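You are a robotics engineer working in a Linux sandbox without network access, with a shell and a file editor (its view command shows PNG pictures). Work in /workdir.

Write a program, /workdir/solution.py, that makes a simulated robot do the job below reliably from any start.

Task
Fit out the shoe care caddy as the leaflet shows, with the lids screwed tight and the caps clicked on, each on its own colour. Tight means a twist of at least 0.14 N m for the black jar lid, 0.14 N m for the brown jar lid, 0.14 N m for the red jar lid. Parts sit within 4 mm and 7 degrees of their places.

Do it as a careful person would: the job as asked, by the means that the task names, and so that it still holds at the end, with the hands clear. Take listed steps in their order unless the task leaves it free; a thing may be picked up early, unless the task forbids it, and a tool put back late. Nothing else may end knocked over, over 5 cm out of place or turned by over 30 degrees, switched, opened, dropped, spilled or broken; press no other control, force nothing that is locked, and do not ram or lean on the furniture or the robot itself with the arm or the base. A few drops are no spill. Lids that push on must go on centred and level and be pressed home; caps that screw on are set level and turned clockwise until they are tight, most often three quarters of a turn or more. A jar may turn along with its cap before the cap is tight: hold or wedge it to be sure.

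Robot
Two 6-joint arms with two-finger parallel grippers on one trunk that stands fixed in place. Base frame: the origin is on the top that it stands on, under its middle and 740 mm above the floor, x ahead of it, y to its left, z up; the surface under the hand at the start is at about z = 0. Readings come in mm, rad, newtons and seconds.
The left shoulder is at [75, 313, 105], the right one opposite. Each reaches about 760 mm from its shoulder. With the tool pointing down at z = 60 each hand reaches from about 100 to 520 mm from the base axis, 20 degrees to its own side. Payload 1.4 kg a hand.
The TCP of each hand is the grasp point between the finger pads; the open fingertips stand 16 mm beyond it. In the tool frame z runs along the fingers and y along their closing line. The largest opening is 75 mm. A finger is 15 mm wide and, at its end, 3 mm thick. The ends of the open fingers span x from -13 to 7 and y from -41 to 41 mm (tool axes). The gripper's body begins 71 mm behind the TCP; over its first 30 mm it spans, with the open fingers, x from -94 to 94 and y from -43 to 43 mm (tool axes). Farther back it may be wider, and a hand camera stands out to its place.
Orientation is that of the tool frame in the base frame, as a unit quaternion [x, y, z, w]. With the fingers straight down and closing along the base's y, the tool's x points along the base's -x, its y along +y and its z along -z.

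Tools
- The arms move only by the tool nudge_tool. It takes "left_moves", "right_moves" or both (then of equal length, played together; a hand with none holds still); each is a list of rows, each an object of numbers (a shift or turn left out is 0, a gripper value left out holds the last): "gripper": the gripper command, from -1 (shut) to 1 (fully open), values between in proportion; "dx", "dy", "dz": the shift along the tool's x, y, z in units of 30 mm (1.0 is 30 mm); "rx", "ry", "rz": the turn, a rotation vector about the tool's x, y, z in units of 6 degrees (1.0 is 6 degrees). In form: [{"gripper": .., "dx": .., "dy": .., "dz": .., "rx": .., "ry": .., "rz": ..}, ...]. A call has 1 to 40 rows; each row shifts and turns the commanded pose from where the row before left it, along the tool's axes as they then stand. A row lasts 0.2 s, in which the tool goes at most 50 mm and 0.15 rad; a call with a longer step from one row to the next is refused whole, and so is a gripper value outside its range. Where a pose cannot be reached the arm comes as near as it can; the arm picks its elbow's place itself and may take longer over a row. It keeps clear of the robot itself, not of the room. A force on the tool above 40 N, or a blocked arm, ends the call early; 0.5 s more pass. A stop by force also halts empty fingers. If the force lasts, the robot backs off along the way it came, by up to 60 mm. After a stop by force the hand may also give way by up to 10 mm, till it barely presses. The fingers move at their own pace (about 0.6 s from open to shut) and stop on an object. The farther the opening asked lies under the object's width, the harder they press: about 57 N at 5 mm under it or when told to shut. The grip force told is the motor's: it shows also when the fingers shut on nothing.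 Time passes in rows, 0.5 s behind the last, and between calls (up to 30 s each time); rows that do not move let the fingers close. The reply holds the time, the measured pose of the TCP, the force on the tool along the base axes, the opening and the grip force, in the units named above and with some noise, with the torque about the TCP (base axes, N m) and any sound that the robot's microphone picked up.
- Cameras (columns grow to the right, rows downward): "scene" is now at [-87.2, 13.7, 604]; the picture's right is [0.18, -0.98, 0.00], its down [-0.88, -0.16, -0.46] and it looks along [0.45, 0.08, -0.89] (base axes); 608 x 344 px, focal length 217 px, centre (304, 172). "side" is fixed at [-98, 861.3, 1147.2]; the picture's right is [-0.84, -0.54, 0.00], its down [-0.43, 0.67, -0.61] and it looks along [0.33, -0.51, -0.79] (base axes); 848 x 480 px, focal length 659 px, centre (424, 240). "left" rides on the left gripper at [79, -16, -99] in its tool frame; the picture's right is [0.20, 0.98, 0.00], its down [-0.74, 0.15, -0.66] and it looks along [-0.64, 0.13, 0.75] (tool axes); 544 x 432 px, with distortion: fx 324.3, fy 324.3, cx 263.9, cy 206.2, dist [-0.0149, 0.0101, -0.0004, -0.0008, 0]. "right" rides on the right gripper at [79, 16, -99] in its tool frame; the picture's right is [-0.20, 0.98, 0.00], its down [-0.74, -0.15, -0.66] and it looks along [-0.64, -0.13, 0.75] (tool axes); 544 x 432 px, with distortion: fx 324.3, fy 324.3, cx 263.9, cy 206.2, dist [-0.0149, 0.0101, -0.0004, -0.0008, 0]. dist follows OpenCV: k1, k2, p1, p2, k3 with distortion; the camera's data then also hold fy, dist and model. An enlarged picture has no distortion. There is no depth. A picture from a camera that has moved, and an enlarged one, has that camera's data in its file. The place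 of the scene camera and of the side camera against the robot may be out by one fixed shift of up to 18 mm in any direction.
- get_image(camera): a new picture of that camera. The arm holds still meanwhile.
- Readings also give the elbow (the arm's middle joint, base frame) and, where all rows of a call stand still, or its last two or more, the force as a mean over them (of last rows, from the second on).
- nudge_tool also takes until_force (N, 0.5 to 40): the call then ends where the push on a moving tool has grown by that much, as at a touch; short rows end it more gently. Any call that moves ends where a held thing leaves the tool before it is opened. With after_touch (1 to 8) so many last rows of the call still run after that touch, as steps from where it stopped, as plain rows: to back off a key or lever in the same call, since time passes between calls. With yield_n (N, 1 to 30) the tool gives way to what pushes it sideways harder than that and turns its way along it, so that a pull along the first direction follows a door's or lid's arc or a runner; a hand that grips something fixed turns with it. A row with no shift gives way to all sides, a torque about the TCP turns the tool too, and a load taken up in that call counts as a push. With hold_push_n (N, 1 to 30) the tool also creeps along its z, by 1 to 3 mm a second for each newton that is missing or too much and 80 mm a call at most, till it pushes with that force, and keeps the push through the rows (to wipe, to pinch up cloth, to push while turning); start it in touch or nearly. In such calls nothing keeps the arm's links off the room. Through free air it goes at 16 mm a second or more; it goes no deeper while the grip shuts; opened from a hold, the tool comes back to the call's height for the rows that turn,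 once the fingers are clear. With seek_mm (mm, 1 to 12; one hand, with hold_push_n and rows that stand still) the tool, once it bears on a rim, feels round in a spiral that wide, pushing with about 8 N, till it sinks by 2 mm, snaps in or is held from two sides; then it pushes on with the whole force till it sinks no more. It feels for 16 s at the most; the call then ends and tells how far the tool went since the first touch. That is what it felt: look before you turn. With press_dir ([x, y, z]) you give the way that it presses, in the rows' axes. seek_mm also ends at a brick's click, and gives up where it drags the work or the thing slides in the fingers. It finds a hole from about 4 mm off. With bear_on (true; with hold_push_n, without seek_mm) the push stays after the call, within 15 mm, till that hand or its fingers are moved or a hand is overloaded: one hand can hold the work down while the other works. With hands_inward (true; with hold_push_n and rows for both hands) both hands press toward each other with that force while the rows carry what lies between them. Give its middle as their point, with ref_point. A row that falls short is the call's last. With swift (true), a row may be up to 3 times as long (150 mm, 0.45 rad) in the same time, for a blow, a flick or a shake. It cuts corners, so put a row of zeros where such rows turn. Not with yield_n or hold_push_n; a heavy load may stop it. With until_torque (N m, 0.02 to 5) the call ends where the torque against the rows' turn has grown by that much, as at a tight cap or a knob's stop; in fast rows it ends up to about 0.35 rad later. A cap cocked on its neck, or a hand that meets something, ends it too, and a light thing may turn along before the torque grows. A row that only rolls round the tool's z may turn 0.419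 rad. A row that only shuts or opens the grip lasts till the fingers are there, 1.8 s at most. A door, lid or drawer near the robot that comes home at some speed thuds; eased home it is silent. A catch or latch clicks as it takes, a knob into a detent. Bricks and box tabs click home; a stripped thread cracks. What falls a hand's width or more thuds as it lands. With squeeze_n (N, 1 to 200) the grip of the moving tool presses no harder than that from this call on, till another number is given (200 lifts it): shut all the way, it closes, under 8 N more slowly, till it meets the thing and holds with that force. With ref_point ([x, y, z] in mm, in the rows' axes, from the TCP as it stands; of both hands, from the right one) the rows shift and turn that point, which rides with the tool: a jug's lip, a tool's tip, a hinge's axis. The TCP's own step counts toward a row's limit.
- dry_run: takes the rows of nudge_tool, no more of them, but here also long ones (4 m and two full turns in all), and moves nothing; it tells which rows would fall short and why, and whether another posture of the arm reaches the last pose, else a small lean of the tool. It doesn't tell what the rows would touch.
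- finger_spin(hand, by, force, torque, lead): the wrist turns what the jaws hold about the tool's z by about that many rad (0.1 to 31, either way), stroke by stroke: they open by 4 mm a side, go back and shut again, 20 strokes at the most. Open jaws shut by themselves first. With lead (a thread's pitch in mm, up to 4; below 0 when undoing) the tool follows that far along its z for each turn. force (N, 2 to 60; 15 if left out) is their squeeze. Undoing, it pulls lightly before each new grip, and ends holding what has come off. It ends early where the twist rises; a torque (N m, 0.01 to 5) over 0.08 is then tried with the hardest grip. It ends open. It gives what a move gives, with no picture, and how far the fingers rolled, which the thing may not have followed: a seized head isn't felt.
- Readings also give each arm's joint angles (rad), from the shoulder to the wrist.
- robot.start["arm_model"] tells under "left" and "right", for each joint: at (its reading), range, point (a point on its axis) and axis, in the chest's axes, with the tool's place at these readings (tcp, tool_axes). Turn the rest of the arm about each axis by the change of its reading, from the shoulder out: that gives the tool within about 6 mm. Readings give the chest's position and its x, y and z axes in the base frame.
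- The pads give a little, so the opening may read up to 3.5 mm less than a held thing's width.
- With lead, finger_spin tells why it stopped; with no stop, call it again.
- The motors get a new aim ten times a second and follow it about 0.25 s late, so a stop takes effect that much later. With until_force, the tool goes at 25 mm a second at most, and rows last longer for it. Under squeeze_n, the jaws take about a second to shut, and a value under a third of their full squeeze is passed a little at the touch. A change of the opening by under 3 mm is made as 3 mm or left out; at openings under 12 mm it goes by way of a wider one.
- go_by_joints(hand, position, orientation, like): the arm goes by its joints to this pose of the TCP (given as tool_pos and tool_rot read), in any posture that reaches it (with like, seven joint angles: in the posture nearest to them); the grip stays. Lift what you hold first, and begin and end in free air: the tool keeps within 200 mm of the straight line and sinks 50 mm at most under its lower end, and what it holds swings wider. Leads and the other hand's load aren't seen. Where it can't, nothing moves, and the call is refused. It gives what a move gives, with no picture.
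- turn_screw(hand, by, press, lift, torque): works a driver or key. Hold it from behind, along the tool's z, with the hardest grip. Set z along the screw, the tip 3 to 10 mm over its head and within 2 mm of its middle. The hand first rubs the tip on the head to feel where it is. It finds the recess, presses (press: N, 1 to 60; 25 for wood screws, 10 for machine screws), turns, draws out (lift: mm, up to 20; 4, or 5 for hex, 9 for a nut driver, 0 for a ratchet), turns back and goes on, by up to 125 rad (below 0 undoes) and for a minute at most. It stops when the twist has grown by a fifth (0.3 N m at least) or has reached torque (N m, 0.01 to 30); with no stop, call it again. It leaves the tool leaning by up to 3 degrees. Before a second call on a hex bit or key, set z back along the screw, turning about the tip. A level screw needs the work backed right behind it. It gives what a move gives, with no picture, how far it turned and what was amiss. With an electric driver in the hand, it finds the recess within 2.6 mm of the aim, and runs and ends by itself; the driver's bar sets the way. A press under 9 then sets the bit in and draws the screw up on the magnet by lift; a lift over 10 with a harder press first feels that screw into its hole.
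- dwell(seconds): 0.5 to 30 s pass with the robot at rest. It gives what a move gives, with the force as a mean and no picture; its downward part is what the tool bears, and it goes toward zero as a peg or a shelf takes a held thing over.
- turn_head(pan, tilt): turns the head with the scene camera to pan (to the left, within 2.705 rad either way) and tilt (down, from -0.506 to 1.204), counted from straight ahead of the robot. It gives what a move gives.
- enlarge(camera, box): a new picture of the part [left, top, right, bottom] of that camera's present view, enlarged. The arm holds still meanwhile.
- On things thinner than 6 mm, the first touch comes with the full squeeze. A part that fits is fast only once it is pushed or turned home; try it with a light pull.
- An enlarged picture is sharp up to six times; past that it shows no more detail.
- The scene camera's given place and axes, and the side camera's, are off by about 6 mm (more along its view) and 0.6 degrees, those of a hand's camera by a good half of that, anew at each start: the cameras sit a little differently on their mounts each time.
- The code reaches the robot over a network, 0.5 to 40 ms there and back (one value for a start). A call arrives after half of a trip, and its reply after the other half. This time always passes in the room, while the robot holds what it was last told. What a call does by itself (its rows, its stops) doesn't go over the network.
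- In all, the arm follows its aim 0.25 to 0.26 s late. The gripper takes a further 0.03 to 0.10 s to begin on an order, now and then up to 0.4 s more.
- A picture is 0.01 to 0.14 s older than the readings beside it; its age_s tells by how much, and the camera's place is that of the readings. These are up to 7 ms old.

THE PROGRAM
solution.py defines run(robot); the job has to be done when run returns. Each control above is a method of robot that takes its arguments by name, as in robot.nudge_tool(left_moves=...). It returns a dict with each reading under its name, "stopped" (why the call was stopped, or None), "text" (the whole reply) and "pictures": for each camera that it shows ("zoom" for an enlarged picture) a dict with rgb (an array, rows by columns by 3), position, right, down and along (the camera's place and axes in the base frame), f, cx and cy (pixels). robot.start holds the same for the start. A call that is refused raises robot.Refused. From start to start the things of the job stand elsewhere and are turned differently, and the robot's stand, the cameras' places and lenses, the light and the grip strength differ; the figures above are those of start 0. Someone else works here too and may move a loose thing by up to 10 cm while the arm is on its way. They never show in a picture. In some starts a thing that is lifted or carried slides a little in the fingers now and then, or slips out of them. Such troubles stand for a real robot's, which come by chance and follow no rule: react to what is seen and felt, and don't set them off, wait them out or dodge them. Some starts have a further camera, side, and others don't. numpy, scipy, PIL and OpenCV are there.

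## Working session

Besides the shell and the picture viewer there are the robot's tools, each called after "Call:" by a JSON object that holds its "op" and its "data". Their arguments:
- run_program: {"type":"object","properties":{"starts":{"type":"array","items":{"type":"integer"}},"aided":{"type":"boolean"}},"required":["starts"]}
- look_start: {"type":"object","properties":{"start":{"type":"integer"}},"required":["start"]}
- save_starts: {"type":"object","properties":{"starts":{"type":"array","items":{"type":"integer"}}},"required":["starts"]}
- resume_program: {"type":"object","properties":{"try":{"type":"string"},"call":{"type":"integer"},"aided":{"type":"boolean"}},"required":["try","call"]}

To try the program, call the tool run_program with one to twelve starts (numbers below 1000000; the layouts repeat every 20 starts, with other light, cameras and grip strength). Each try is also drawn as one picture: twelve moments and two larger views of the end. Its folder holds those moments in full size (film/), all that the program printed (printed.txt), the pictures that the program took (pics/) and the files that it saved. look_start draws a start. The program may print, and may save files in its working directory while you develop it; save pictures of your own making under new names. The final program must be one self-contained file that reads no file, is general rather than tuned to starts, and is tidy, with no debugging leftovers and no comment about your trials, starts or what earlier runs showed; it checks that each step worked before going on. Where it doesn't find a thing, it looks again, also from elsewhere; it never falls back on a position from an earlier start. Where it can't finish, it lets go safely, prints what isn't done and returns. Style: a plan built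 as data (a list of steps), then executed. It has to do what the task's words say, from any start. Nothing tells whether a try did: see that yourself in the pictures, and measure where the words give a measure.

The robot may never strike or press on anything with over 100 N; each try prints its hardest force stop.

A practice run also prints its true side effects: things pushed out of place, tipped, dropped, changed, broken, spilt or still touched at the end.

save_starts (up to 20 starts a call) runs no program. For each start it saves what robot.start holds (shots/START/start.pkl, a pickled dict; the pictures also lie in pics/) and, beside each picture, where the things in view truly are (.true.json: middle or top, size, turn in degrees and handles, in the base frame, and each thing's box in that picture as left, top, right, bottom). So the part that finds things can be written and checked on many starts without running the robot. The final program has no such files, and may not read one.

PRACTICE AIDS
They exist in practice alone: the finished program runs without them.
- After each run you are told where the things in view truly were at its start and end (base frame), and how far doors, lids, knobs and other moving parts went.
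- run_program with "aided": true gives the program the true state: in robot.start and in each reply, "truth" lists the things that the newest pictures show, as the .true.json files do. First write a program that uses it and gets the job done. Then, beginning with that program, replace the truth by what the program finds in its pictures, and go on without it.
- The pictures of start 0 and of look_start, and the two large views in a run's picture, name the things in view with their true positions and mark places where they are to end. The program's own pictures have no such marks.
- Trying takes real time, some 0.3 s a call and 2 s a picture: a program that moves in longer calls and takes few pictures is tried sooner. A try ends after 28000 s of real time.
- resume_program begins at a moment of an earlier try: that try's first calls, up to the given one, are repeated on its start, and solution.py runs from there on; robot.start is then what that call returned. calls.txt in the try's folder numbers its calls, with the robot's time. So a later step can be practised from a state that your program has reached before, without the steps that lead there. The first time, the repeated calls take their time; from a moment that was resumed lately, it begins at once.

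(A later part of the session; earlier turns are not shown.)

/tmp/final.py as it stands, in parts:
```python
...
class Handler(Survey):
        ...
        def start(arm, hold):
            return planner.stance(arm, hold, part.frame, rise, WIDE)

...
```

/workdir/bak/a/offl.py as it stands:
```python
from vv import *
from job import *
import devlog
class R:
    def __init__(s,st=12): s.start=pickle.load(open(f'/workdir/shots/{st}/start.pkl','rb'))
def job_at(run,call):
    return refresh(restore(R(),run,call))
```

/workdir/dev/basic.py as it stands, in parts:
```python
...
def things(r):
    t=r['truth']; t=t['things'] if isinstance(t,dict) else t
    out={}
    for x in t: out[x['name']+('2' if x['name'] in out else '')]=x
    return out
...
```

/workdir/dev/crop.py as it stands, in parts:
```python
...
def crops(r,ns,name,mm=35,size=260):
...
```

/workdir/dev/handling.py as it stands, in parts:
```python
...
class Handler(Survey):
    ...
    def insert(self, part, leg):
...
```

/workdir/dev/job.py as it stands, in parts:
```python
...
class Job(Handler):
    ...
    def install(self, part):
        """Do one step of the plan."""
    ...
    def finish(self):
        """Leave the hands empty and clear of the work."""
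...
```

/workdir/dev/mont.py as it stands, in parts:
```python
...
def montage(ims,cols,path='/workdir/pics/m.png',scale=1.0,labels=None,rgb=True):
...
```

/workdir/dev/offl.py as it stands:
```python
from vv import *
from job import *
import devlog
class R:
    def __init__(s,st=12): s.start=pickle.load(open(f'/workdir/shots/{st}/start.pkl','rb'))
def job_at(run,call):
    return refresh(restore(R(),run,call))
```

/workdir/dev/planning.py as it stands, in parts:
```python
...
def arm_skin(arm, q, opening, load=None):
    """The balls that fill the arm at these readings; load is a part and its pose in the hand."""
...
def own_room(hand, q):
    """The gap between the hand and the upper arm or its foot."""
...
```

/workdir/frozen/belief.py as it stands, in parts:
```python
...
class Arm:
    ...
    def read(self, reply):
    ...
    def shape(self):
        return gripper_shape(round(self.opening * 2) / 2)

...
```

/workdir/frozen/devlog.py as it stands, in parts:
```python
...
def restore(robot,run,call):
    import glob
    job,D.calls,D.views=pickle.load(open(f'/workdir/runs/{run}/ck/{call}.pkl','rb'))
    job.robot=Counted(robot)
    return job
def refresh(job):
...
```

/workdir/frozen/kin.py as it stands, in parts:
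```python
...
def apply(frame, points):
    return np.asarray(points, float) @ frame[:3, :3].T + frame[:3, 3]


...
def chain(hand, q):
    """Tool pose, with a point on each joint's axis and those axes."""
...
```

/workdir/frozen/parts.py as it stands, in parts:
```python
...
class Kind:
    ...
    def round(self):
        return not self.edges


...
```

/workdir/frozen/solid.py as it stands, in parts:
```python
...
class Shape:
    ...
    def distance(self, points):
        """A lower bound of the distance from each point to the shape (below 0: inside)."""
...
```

```bash
cd /workdir/dev; ./lf 043_start45 195 420 120 | grep -E "turning|stroke|TROUBLE|done|n=(9|7|1[0-9]) " | cut -c1-100 | head -75 | awk 'NR<14 || NR>30'; cat > u8.py <<'E'
from offl import *
j=job_at('043_start45',325); a=j.arms[0]
t,pts,sp=a.chain(a.q); print(a.q,own_room('left',a.q),t,pts)
sk=arm_skin(a,a.q,a.opening)
for n,th in j.things.items():
    if th.placed:
        d=th.shape.distance(apply(inv(th.frame),sk[:,:3]))-sk[:,3]
        if d.min()<25: print(n,d.min().round(1),apply(inv(t),sk[d.argmin(),:3]))
print('cam',apply(t,[79,-16,-119]),apply(t,[-94,0,-80]))
E
OMP_NUM_THREADS=1 python u8.py
```

```text
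#196 l n=7 tool=[153.12 189.62 102.19] F=[0.3 1.2 -0.2] M=[-0.01 0.02 -0.02] w=58.7 
turning left cost 9.0 sweep 30 [0.34 0. -0.94]
#202 l n=7 tool=[167.01 186.25 64.82] F=[-0.2 -0.9 1.2] M=[0.04 -0.03 -0.02] w=58.7 
#208 l n=9 tool=[168.2 188.31 62.56] F=[-0.4 -0.1 11.8] M=[0.27 -0.17 0.01] w=50.4 
#211 l n=7 tool=[166.43 182.79 63.14] F=[-3.8 1.5 3.5] M=[-0.2 -0.45 -0.18] w=59.4 
stroke 30 twist 0.01 F (0.0, 0.0, 0.0) [-0.36 0.19 37.54] [167.0, 190.0, 31.0] y-61 t0 [167.0, 190.0
#216 l n=9 tool=[165.9 188.55 60.78] F=[-0.2 -0.9 8.3] M=[-0.21 0.03 0.] w=50.5 
#219 l n=7 tool=[167.07 183.41 62.67] F=[-0.7 0. 0.7] M=[0.07 -0.19 -0.15] w=58.7 
stroke 60 twist 0.01 F (0.0, 0.0, 0.0) [0.18 -0.19 37.97] [169.0, 190.0, 31.0] y-63 t0 [169.0, 190.0
#223 l n=9 tool=[166.64 188.69 61.11] F=[-0.9 0.4 8.5] M=[-0.16 0.03 -0.01] w=50.5 
#226 l n=7 tool=[166.79 184.61 62.17] F=[-3.3 -0.8 3.3] M=[-0.08 -0.45 -0.18] w=58.7 
stroke 90 twist -0.01 F (0.0, 0.0, 0.0) [0.71 -0.28 37.14] [169.0, 190.0, 31.0] y-62 t0 [169.0, 190.
#230 l n=9 tool=[165.85 189.05 60.47] F=[0.2 1.5 10.6] M=[-0.13 0.12 0.03] w=50.5 
#272 l n=9 tool=[168.08 187.93 59.49] F=[-1.1 -0.2 7.6] M=[-0.19 0.01 0.01] w=51.0 
#275 l n=7 tool=[168.63 184.54 61.25] F=[-2.6 -0.9 2.] M=[-0.1 -0.4 -0.2] w=58.9 
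stroke 300 twist 0.01 F (0.0, 0.0, 0.0) [0.13 0.13 35.89] [169.0, 190.0, 31.0] y-66 t0 [169.0, 190.0
#279 l n=9 tool=[167.49 188.73 58.77] F=[0.2 0.7 11.5] M=[-0.22 0.13 0.04] w=50.3 
#282 l n=7 tool=[168.52 183.79 61.12] F=[-4. -0.5 1.8] M=[-0.08 -0.48 -0.22] w=59.4 
stroke 330 twist 0.04 F (0.0, 0.0, 0.0) [0.1 -0.18 35.64] [170.0, 190.0, 31.0] y-66 t0 [170.0, 190.0
#286 l n=9 tool=[167.8 189.13 57.68] F=[-2.3 2.3 16.6] M=[-0.32 -0.05 0.02] w=50.3 
#289 l n=7 tool=[169.04 182.55 60.79] F=[-3.2 -0.2 1.2] M=[0.09 -0.33 -0.23] w=59.4 
stroke 360 twist 0.01 F (0.0, 0.0, 0.0) [0.25 -0.07 35.39] [170.0, 190.0, 31.0] y-67 t0 [170.0, 190.
#297 l n=9 tool=[161.84 192.94 53.93] F=[1.2 -3.6 25.7] M=[-0.16 -0.37 0.02] w=50.4 
#300 l n=7 tool=[168.65 182.48 60.34] F=[-3.7 -1.5 2.5] M=[-0.08 -0.45 -0.23] w=59.4 
stroke 390 twist 0.06 F (0.0, 0.0, 0.0) [0.1 -0.28 35.25] [170.0, 189.0, 31.0] y-66 t0 [170.0, 189.0
#307 l n=9 tool=[162.17 190.77 53.46] F=[1.2 0.4 21.8] M=[-0.12 -0.21 0.05] w=50.5 
#310 l n=7 tool=[168.39 182.06 59.89] F=[-4.4 -1.8 1.7] M=[-0.04 -0.46 -0.29] w=58.7 
stroke 420 twist 0.04 F (0.0, 0.0, 0.0) [-0.23 -0.59 34.82] [170.0, 189.0, 31.0] y-62 t0 [170.0, 189
#316 l n=9 tool=[162.43 191.31 53.22] F=[2.4 -0.5 25.7] M=[-0.05 -0.23 0.01] w=50.5 
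#319 l n=7 tool=[168.75 181.47 59.44] F=[-3.4 -1.1 3.1] M=[0.05 -0.48 -0.35] w=58.9 
stroke 450 twist 0.01 F (0.0, 0.0, 0.0) [-0.23 -0.7 34.57] [170.0, 189.0, 31.0] y-60 t1 [170.0, 188.
TROUBLE black lid the left arm fell short of its aim
turning left cost 9.8 sweep 40 [-0.26 0. -0.97]
#343 l n=7 tool=[177.1 185.04 61.41] F=[0.4 -0.4 -0.5] M=[0. 0.01 0.03] w=57.5 
#351 l n=12 tool=[175.29 190.84 56.52] F=[-0.5 -4.2 25.5] M=[-0.03 0.01 0.22] w=51.0 
stroke 490 twist 0.23 F (0.0, 0.0, 0.0) [-0.75 0.76 35.1] [172.0, 190.0, 31.0] y-81 t0 [172.0, 190.0
#361 l n=12 tool=[172.63 189.28 54.62] F=[4.2 -3. 24.9] M=[-0.01 0.14 0.15] w=50.5 
stroke 530 twist 0.15 F (0.0, 0.0, 0.0) [-0.16 0.42 34.77] [173.0, 190.0, 31.0] y-115 t0 [173.0, 190
#371 l n=12 tool=[174.96 190.75 55.96] F=[-1.3 -3.7 29.4] M=[-0.12 0.09 0.26] w=50.7 
stroke 570 twist 0.28 F (0.0, 0.0, 0.0) [0.66 2.39 37.04] [173.0, 190.0, 31.0] y-154 t0 [173.0, 190.
=== checkpoint 378 done black lid
turning left cost 6.2 sweep 50 [-0.09 0. -1.]
#404 r n=13 tool=[27.37 -698.22 229.53] F=[0.4 0.4 -0.5] M=[-0.06 -0.02 0.01] w=58.7 
#408 l n=7 tool=[190.84 92.05 65.49] F=[0.7 0.2 -0.3] M=[-0.01 0. 0.] w=58.7 
#413 l n=14 tool=[191.44 92.47 63.93] F=[-2.5 -0.6 8.4] M=[-0.08 -0.01 0.04] w=50.4 
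#416 l n=10 tool=[191.3 92.21 64.31] F=[-0.1 0.2 -0.5] M=[0. 0.04 0.] w=59.4 
stroke 50 twist 0.04 F (0.0, 0.0, 0.0) [-0.28 -0.37 37.74] [186.0, 96.0, 31.0] y-15 t0 [186.0, 96.0,
[-0.93 -0.5   2.45  1.07  0.31  1.03] 32.90634087669903 [[ -0.95  -0.15   0.28 162.67]
 [ -0.13   0.99   0.07 187.37]
 [ -0.29   0.03  -0.96  55.04]
 [  0.     0.     0.     1.  ]] [[ 67.36 301.57 104.36]
 [ 79.42 285.62 104.45]
 [  0.42 386.73 335.17]
 [151.29 187.57 300.55]
 [157.07 181.01 227.07]
 [157.07 181.01 227.07]]
caddy 12.9 [ 5.35 32.83 -8.4 ]
first divider 13.4 [  5.35 -32.83  -8.4 ]
handle panel -1.2 [-72.86 -50.   -50.4 ]
black jar 0.1 [ -5.5 -25.   15.6]
black lid -0.5 [-17.61 -25.65   3.6 ]
cam [ 56.37 152.47 145.27] [228.99 193.98 158.94]
```

```bash
cd /workdir/dev; cat > rs <<'E'
#!/bin/bash
# rs run ck [last part]: freeze and write a stub that goes on from a checkpoint
/workdir/dev/freeze
cat > /workdir/solution.py <<F
import os; os.environ['OMP_NUM_THREADS']='1'
import sys; sys.path.insert(0,'/workdir/frozen')
from job import *
import drop
def run(robot):
    s=refresh(restore(robot,'$1',$2)); s.__class__=Job
    s.clock=robot.start['clock']
    for a in s.arms: a.read(robot.start); a.aimed=a.reading
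    try:
        for step in PLAN:
            part=s.things[step.name]
            if not part.done: s.install(part)
            if step.name=='${3:-}': break
    except Trouble as t: print(t)
    s.finish()
F
E
chmod +x rs; ./rs 043_start41 620 "blue cap"
```

```text
(no output)
```

Call:
{"op": "resume_program", "data": {"try": "043_start41", "call": 620, "aided": true}}

```text
start 41: the program ran to its end; ended at 1175 s after 72 calls; force stops 0; side effects: none; picture: runs/044_start41/film.png
truly, at the start (base frame, mm): shoe care caddy middle [251.0, 55.0, 25.0], turned 170.0 degrees; slotted divider middle [387.0, 333.0, 29.0], turned -90.0 degrees; slotted divider middle [332.0, 333.0, 29.0], turned -90.0 degrees; handle panel middle [442.0, 333.0, 66.0], turned -90.0 degrees; black dauber middle [265.0, 368.0, 64.0], turned -90.0 degrees; brown dauber middle [265.0, 298.0, 64.0], turned -90.0 degrees; red dauber middle [265.0, 438.0, 64.0], turned -90.0 degrees; shoe horn middle [265.0, 233.0, 64.0], turned -90.0 degrees; black polish jar middle [342.0, -215.0, 31.0], turned -93.0 degrees; brown polish jar middle [338.0, -298.0, 31.0], turned -93.0 degrees; red polish jar middle [333.0, -381.0, 31.0], turned -93.0 degrees; white cleaner bottle middle [397.0, -324.0, 55.0], turned -115.0 degrees; blue gloss bottle middle [430.0, -414.0, 55.0], turned 160.0 degrees; black jar lid middle [230.0, -298.0, 16.0], turned -135.0 degrees; brown jar lid middle [250.0, -376.0, 16.0], turned -93.0 degrees; red jar lid middle [259.0, -211.0, 16.0], turned -93.0 degrees
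truly, at the end (base frame, mm): shoe care caddy middle [251.0, 55.0, 25.0], turned 171.0 degrees; slotted divider middle [297.0, 48.0, 29.0], turned 80.0 degrees; slotted divider middle [204.0, 63.0, 29.0], turned 81.0 degrees; handle panel middle [250.0, 56.0, 66.0], turned 171.0 degrees; black dauber middle [265.0, 368.0, 64.0], turned -90.0 degrees; brown dauber middle [265.0, 298.0, 64.0], turned -90.0 degrees; red dauber middle [266.0, 438.0, 64.0], turned -90.0 degrees; shoe horn middle [265.0, 233.0, 64.0], turned -90.0 degrees; black polish jar middle [352.0, 85.0, 31.0], turned -150.0 degrees; brown polish jar middle [258.0, 99.0, 31.0], turned -95.0 degrees; red polish jar middle [164.0, 115.0, 31.0], turned 115.0 degrees; white cleaner bottle middle [317.0, -6.0, 55.0], turned -24.0 degrees; blue gloss bottle middle [130.0, 26.0, 55.0], turned -109.0 degrees; black jar lid middle [352.0, 85.0, 50.0], turned 139.0 degrees; brown jar lid middle [258.0, 99.0, 50.0], turned -135.0 degrees; red jar lid middle [164.0, 115.0, 50.0], turned 65.0 degrees
```

```bash
cd /workdir/dev; ./lf 044_start41 620 720 150 | grep -v "^#\|cap end\|^lower"; ./rs 043_start44 645 "blue cap"
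```

```text
seated white cap [0.01 0.77 0.01 -0.21 -0.03 -0.] [(0.86, 57), (0.77, 64)] [317.0, -5.0, 55.0] y-25 t0
leg white cap right to white bottle costs [(6.3)] hold [-8.2 0. 14.86] [0.94 0. -0.34]
 swing white cap 9 [0.4 0.45] [0.18 0.45]
rel [-0.05 -0.14 27.12 -0.18 -0.28 -0.04] sd [0.33 1.01 0.61]
seated white cap [-0.36 0.2 0.06 -0.07 -0.09 -0.] [(0.26, 41), (0.82, 49)] [317.0, -6.0, 55.0] y-24 t0
=== checkpoint 666 done white cap
leg blue cap right to blue bottle costs [(4.1)] hold [-4.62 0. 23.83] [0.34 0. -0.94]
 swing blue cap 6 [0.62 0.] [0.12 0.]
rel [-0.72 0.99 27.5 0.2 0.2 0.17] sd [0.8 0.31 0.61]
seated blue cap [0.21 -0.03 0.12 0.06 -0.08 0.] [(0.82, 94), (0.0, 0)] [130.0, 26.0, 55.0] y-109 t0
=== checkpoint 690 done blue cap
```

Call:
{"op": "resume_program", "data": {"try": "043_start44", "call": 645, "aided": true}}

```text
start 44: the program ran to its end; ended at 1560 s after 156 calls; force stops 0; side effects: none; picture: runs/045_start44/film.png
truly, at the start (base frame, mm): shoe care caddy middle [281.0, 137.0, 25.0], turned 176.0 degrees; slotted divider middle [387.0, 433.0, 29.0], turned -90.0 degrees; slotted divider middle [332.0, 433.0, 29.0], turned -90.0 degrees; handle panel middle [442.0, 433.0, 66.0], turned -90.0 degrees; black dauber middle [265.0, 468.0, 64.0], turned -90.0 degrees; brown dauber middle [265.0, 398.0, 64.0], turned -90.0 degrees; red dauber middle [265.0, 538.0, 64.0], turned -90.0 degrees; shoe horn middle [265.0, 333.0, 64.0], turned -90.0 degrees; black polish jar middle [358.0, -122.0, 31.0], turned -123.0 degrees; brown polish jar middle [347.0, -195.0, 31.0], turned -90.0 degrees; red polish jar middle [347.0, -278.0, 31.0], turned -90.0 degrees; white cleaner bottle middle [432.0, -225.0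, 55.0], turned -90.0 degrees; blue gloss bottle middle [521.0, -307.0, 15.0], turned 89.0 degrees; black jar lid middle [264.0, -195.0, 16.0], turned -90.0 degrees; brown jar lid middle [244.0, -273.0, 16.0], turned 11.0 degrees; red jar lid middle [229.0, -114.0, 16.0], turned 71.0 degrees
truly, at the end (base frame, mm): shoe care caddy middle [280.0, 135.0, 25.0], turned 176.0 degrees; slotted divider middle [328.0, 132.0, 29.0], turned -94.0 degrees; slotted divider middle [234.0, 139.0, 29.0], turned 86.0 degrees; handle panel middle [281.0, 136.0, 66.0], turned 176.0 degrees; black dauber middle [265.0, 468.0, 64.0], turned -90.0 degrees; brown dauber middle [265.0, 398.0, 64.0], turned -90.0 degrees; red dauber middle [265.0, 538.0, 64.0], turned -90.0 degrees; shoe horn middle [265.0, 333.0, 64.0], turned -90.0 degrees; black polish jar middle [379.0, 174.0, 31.0], turned 82.0 degrees; brown polish jar middle [284.0, 180.0, 31.0], turned -32.0 degrees; red polish jar middle [190.0, 186.0, 31.0], turned -81.0 degrees; white cleaner bottle middle [353.0, 82.0, 55.0], turned -10.0 degrees; blue gloss bottle middle [163.0, 95.0, 55.0], turned 60.0 degrees; black jar lid middle [379.0, 174.0, 50.0], turned 44.0 degrees; brown jar lid middle [284.0, 180.0, 50.0], turned -21.0 degrees; red jar lid middle [190.0, 186.0, 50.0], turned -100.0 degrees
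blue bottle: the blue bottle slipped out of the fingers
white cap: the white cap is not where it was
white cap: the white cap is not where it was
white cap: the white cap is the other way round
white cap: the white cap is the other way round
white cap: the white cap is the other way round
white cap: the white cap is the other way round
white cap: the white cap is the other way round
the white cap could not be fitted
```

```bash
cd /workdir/dev; X="^view|^ spot|^ hunt|^ fit.*(mat|caddy|rack)|^lower|^#.* n=[0-9] " ./lf 045_start44 645 801 150 | sed -n '/done blue bottle/,$p' | head -80
```

```text
=== checkpoint 703 done blue bottle
leg white cap right to white bottle costs [(5.2)] hold [-5.73 0. 22.93] [0.5 0. -0.87]
#704 l n=32 tool=[35.85 686.64 229.49] F=[1.1 -2.7 -2.] M=[0.04 -0.02 0.02] w=36.7 
#705 r n=27 g=41.8 tool=[464.61 -111.24 54.27] F=[-1.2 0.3 -0.8] M=[-0.02 -0.03 0.] w=41.8 
 fit v212 white cap: share 0.44 n 48 blur 0.7 d [-0.23 0.3 -0.32] [-0.06 0.05 0.09]
 fit v212 white cap: share 0.47 n 49 blur 10.0 d [-1.33 0.07 -0.02] [-0.01 0. -0.]
 fit v212 blue cap: share 0.83 n 112 blur 1.2 d [-0.4 -0.26 0.44] [-0.02 -0. -0.02]
 cap end blue cap facing 0.53 low -0.07 middle -0.04
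TROUBLE white cap the white cap is not where it was
=== checkpoint 706 trouble
#708 r n=27 tool=[24.56 -689.26 221.69] F=[1.1 1.6 -2.6] M=[-0.03 0.03 -0.04] w=41.8 
 fit v217 white cap: share 0.69 n 65 blur 0.2 d [0.05 0.04 0.01] [-0. -0. -0.]
 fit v217 white cap: share 0.68 n 65 blur 5.2 d [0.22 0.28 0.01] [-0.01 -0. 0.]
 fit v218 blue cap: share 0.96 n 123 blur 0.1 d [0.01 0.07 -0.02] [-0. 0. 0.]
leg white cap left to white bottle costs [(6.4)] hold [-6.67 0. 21.84] [0.64 0. -0.77]
#715 l n=36 g=41.8 tool=[521.31 1.81 184.95] F=[2.8 -2.2 1.8] M=[0.01 0.01 0.01] w=41.8 
#716 l n=13 g=41.8 tool=[459.13 -96.77 51.99] F=[-0.3 0.2 0.6] M=[0.01 0.01 0.04] w=41.8 
 fit v219 white cap: share 0.17 n 41 blur 0.7 d [0.26 0.22 -0.15] [0. -0.01 0.05]
 fit v219 white cap: share 0.26 n 27 blur 9.8 d [7.84 3.77 0.09] [-0. -0.01 -0.]
 fit v219 blue cap: share 0.86 n 114 blur 1.2 d [1.47 0.4 -0.46] [-0.05 -0.02 0.13]
TROUBLE white cap the white cap is not where it was
=== checkpoint 717 trouble
#719 l n=36 tool=[291.94 671.93 263.52] F=[1.4 0.5 0.9] M=[0. 0.01 0.02] w=41.8 
#720 l n=14 tool=[39.16 686.88 231.71] F=[0.3 -1.6 -0.2] M=[-0.06 -0.01 -0.01] w=41.8 
 fit v224 white cap: share 0.69 n 65 blur 0.1 d [0.03 0.02 0.01] [-0. -0. -0.]
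 fit v224 white cap: share 0.66 n 67 blur 5.2 d [0.15 0.24 0.01] [-0. -0. 0.]
#727 r n=27 tool=[444.74 -199.13 148.11] F=[-0.5 0.6 -0.9] M=[0.02 -0.01 -0.01] w=41.8 
#729 r n=12 tool=[394.1 -101.12 155.69] F=[-1.7 -0.8 -1.8] M=[-0.01 -0.04 -0.01] w=41.8 
 weigh white cap 0.03 [585.36 -106.33 135.85] [0.08 0.35 0.93] [(0.11, 72), (0.0, 0), (0.0, 57)]
 weigh white cap 0.65 [483.54 -102.93 16.1] [-0.86 -0.51 -0.] [(0.76, 76), (1.0, 51), (0.91, 68)]
 weigh white cap 0.65 [483.36 -103.05 16.19] [-0.84 -0.54 -0.01] [(0.74, 74), (0.98, 52), (0.94, 68)]
 weigh white cap 0.65 [483.41 -102.88 16.14] [-0.84 -0.54 -0.01] [(0.77, 74), (0.98, 52), (0.91, 68)]
 weigh white cap 0.66 [483.43 -102.99 16.13] [-0.91 -0.41 -0.01] [(0.76, 72), (1.0, 53), (0.94, 66)]
 weigh white cap 0.01 [584.16 -104.09 14.4] [0.01 0.01 1.] [(0.0, 49), (0.02, 59), (0.04, 56)]
 located white cap flat False 0.66
 fit v228 blue cap: share 0.95 n 123 blur 0.1 d [-0.01 0.04 -0.01] [0. 0. 0.]
leg white cap right to white bottle costs [(10.3)] hold [4.84 0. 20.67] [-0.77 0. -0.64]
 fit v229 white cap: share 0.98 n 45 blur 3.3 d [0.18 -0.37 1.65] [0.76 -0.15 0.]
 fit v229 blue cap: share 0.91 n 113 blur 0.9 d [-0.65 -0.19 0.59] [-0.05 0.11 -0.04]
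 cap end white cap facing 0.93 low 0.26 middle 0.35
TROUBLE white cap the white cap is the other way round
=== checkpoint 733 trouble
#735 r n=28 tool=[23.66 -691.26 226.96] F=[1.2 2.9 -1.9] M=[-0.01 0.01 -0.04] w=41.8 
 fit v234 white cap: share 0.94 n 67 blur 1.7 d [-1.5 1.12 2.08] [-0.26 -0. -0.]
#742 r n=27 tool=[439.82 -202.94 143.6] F=[1.4 -0.2 -0.8] M=[0. -0.01 0.] w=41.8 
#744 r n=12 tool=[387.58 -98.19 155.] F=[-0.6 -2.7 -1.6] M=[0.02 0.04 0.04] w=41.8 
 weigh white cap 0.66 [483.07 -102.97 15.69] [-0.87 -0.49 -0.04] [(0.87, 71), (0.98, 52), (0.91, 66)]
 weigh white cap 0.66 [483.2 -102.96 15.68] [-0.98 -0.18 -0.02] [(0.82, 77), (1.0, 51), (0.91, 68)]
 weigh white cap 0.66 [482.99 -102.98 15.71] [-0.94 -0.35 -0.05] [(0.85, 71), (0.98, 53), (0.92, 66)]
 weigh white cap 0.67 [483.12 -102.96 15.7] [-0.89 -0.46 -0.04] [(0.86, 71), (0.98, 58), (0.91, 66)]
 located white cap flat False 0.67
 fit v238 blue cap: share 0.95 n 123 blur 0.1 d [-0.01 0.03 -0.01] [0. 0. -0.]
leg white cap left to white bottle costs [(11.2)] hold [4.84 0. 20.67] [-0.77 0. -0.64]
#747 r n=25 tool=[22.66 -688.74 225.24] F=[0.1 2. -2.3] M=[-0.03 0.04 -0.04] w=41.8 
#748 l n=36 g=41.8 tool=[472.49 -72.19 218.87] F=[-1.1 1.3 -1.3] M=[0.02 -0.05 -0.05] w=41.8 
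#749 l n=14 g=41.8 tool=[445.71 -106.61 50.82] F=[0.8 -1.3 0.8] M=[0.03 0.05 -0.01] w=41.8 
 fit v239 white cap: share 1.00 n 34 blur 3.0 d [-0.13 0.06 0.95] [0.78 0.02 0.]
 fit v239 blue cap: share 0.83 n 114 blur 1.1 d [0.3 0.1 0.06] [-0.05 -0.01 0.03]
 cap end white cap facing 0.93 low 0.25 middle 0.29
TROUBLE white cap the white cap is the other way round
=== checkpoint 750 trouble
#752 l n=36 tool=[291.32 669.8 258.6] F=[1.3 2.9 1.4] M=[0.02 0. -0.01] w=41.8 
#753 l n=14 tool=[38.9 686.48 231.24] F=[-0.3 -3. -2.7] M=[-0.01 0.02 -0.01] w=41.8 
 fit v244 white cap: share 0.93 n 67 blur 1.7 d [-1.36 1.66 2.22] [-0.09 0.15 -0.]
#760 r n=27 tool=[440.25 -200.43 143.87] F=[2.4 0.6 -0.3] M=[-0.03 0.02 -0.03] w=41.8 
#762 r n=12 tool=[386.09 -100.5 155.35] F=[-0.8 -0.2 -0.2] M=[0.02 0. 0.01] w=41.8 
 weigh white cap 0.64 [483.14 -103.21 15.56] [-0.87 -0.49 -0.03] [(0.8, 75), (0.98, 54), (0.9, 69)]
 weigh white cap 0.65 [483.06 -103.21 15.54] [-0.91 -0.41 -0.03] [(0.81, 73), (0.96, 52), (0.93, 69)]
 located white cap flat False 0.65
 fit v248 blue cap: share 0.94 n 123 blur 0.1 d [-0.01 0.03 -0.01] [-0. 0.01 -0.]
leg white cap right to white bottle costs [(14.1)] hold [6.83 0. 18.62] [-0.94 0. -0.34]
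 fit v249 white cap: share 0.91 n 64 blur 2.8 d [-0.69 0.07 1.01] [-0.38 -0.84 -0.01]
 fit v249 blue cap: share 0.80 n 110 blur 0.8 d [-0.63 -0.25 0.64] [0.03 0.05 -0.03]
 cap end white cap facing 0.74 low 0.23 middle 0.54
TROUBLE white cap the white cap is the other way round
=== checkpoint 766 trouble
#768 r n=27 tool=[27.07 -690.35 224.34] F=[-0.9 -2.6 1.3] M=[0.05 -0.02 0.] w=41.8 
 fit v254 white cap: share 0.93 n 67 blur 1.6 d [-1.28 1.62 1.9] [-0.49 0.22 -0.]
#775 r n=27 tool=[437.55 -201.68 147.85] F=[1.3 0.2 0.8] M=[0. 0.01 0.] w=41.8 
#777 r n=12 tool=[387.37 -98.32 153.6] F=[-1.3 -1.4 -0.6] M=[0.01 0. 0.08] w=41.8 
```

```bash
cd /workdir/dev; X="^#|^ hunt" ./lf 043_start44 1 40 130 | grep -E "white cap|^view" | grep -vE "fit.*share 0\.[0-3]" | head -50; OMP_NUM_THREADS=1 python - <<'E'
from crop import *
o,o2=crops('045_start44',[212,217,219,229,239],'white cap',35,260)
montage(o+o2,5)
E
```

```text
view 2 #1 cam=[318.32 -281.63 230.01] f=324
view 3 #4 cam=[-77.5 0.1 611.6] f=244
view 4 #5 cam=[-77.5 0.1 611.6] f=500
view 5 #6 cam=[-77.5 0.08 612.49] f=500
view 6 #7 cam=[-77.39 -0.35 617.6] f=500
view 7 #8 cam=[-77.37 -0.36 617.74] f=500
view 8 #9 cam=[-77.37 -0.31 617.99] f=500
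view 9 #10 cam=[-77.37 -0.26 618.22] f=500
view 10 #11 cam=[-77.14 0.14 618.4] f=650
view 11 #12 cam=[-77.14 0.14 618.4] f=650
view 12 #13 cam=[-77.14 0.14 618.4] f=650
view 13 #14 cam=[-77.14 0.14 618.4] f=650
view 14 #15 cam=[-77.14 0.14 618.4] f=650
view 15 #16 cam=[-77.14 0.14 618.4] f=650
 fit v10 white cap: share 0.82 n 68 blur 3.3 d [2.25 -1.78 0.09] [-0. -0.01 -0.02]
 fit v10 white cap: share 0.81 n 68 blur 3.3 d [0.07 -0.07 0.05] [-0. -0. -0.]
 spot white cap 0.53 [500.32 -97.85 0.05] [0. -0. 1.]
 spot white cap 0.05 [582.3 -542.54 0.41] [0. -0. 1.]
 spot white cap 0.06 [639.06 -523.7 0.24] [0. -0. 1.]
 fit v10 white cap: share 0.66 n 58 blur 3.4 d [-3.7 -0.03 0.91] [0.01 -0.7 -0.01]
 fit v10 white cap: share 0.71 n 58 blur 3.4 d [-0.81 -0.01 -0.18] [0. 0.1 -0.]
 spot white cap 0.43 [490.65 -85.98 14.89] [-0. 1. -0.]
 fit v10 white cap: share 0.70 n 60 blur 3.4 d [3.13 -0.03 -1.11] [0. -13.47 0.]
 fit v10 white cap: share 0.69 n 61 blur 3.4 d [0.5 -0. 0.05] [0. -1.24 0.]
 spot white cap 0.43 [497.49 -109.27 14.9] [0. 1. -0.]
 fit v10 white cap: share 0.68 n 62 blur 3.4 d [3.59 -0.04 -0.44] [-0. 0.5 0.]
 fit v10 white cap: share 0.69 n 62 blur 3.4 d [0.27 0. 0.06] [0. -0.17 0.]
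 spot white cap 0.43 [497.55 -109.25 14.9] [0. 1. -0.]
 fit v10 white cap: share 0.75 n 65 blur 3.3 d [0.53 1.44 -0.06] [-0. 0. 0.02]
 fit v10 white cap: share 0.77 n 65 blur 3.3 d [0.04 0.11 -0.04] [-0. 0. 0.]
 spot white cap 0.49 [498.57 -97.55 24.64] [0. 0. -1.]
 spot white cap 0.09 [579.88 -541.59 25.2] [0. 0. -1.]
 spot white cap 0.10 [300.62 -540.54 24.59] [0. -0. -1.]
 spot white cap 0.15 [301.71 -544.22 0.08] [-0. -0. 1.]
 spot white cap 0.00 [407. -540. 0.] [0. 0. 1.]
 spot white cap 0.00 [395. -540. 0.] [0. 0. 1.]
 spot white cap 0.15 [303.72 -522.1 14.73] [0. 1. -0.]
 spot white cap 0.05 [304.91 -547.86 14.72] [-0. 1. 0.]
 fit v11 white cap: share 0.43 n 21 blur 4.1 d [-0.84 -0.23 5.02] [-0.01 -1.77 -0.01]
 spot white cap 0.10 [303.79 -544.07 14.74] [-0. 1. 0.]
 spot white cap 0.10 [300.46 -543.23 24.68] [-0. 0. -1.]
 spot white cap 0.00 [403. -540. 24.6] [0. 0. -1.]
 spot white cap 0.00 [391. -540. 24.6] [0. 0. -1.]
 fit v12 white cap: share 0.79 n 71 blur 3.3 d [2.01 0.68 0.07] [-0.01 -0. 0.02]
 fit v12 white cap: share 0.82 n 68 blur 3.3 d [0.07 -0.09 0.04] [-0. -0. -0.]
 spot white cap 0.54 [500.09 -97.41 0.04] [0. -0. 1.]
 fit v12 white cap: share 0.70 n 60 blur 3.4 d [7.22 -0.08 -0.8] [-0. -11.64 0.]
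 fit v12 white cap: share 0.74 n 61 blur 3.4 d [1.05 -0.02 0.17] [0. -1.95 0.]
 spot white cap 0.46 [497.24 -109.13 14.88] [0. 1. -0.]
 fit v12 white cap: share 0.71 n 59 blur 3.4 d [-1.01 -0.04 -2.06] [0. -13.3 -0.]
```

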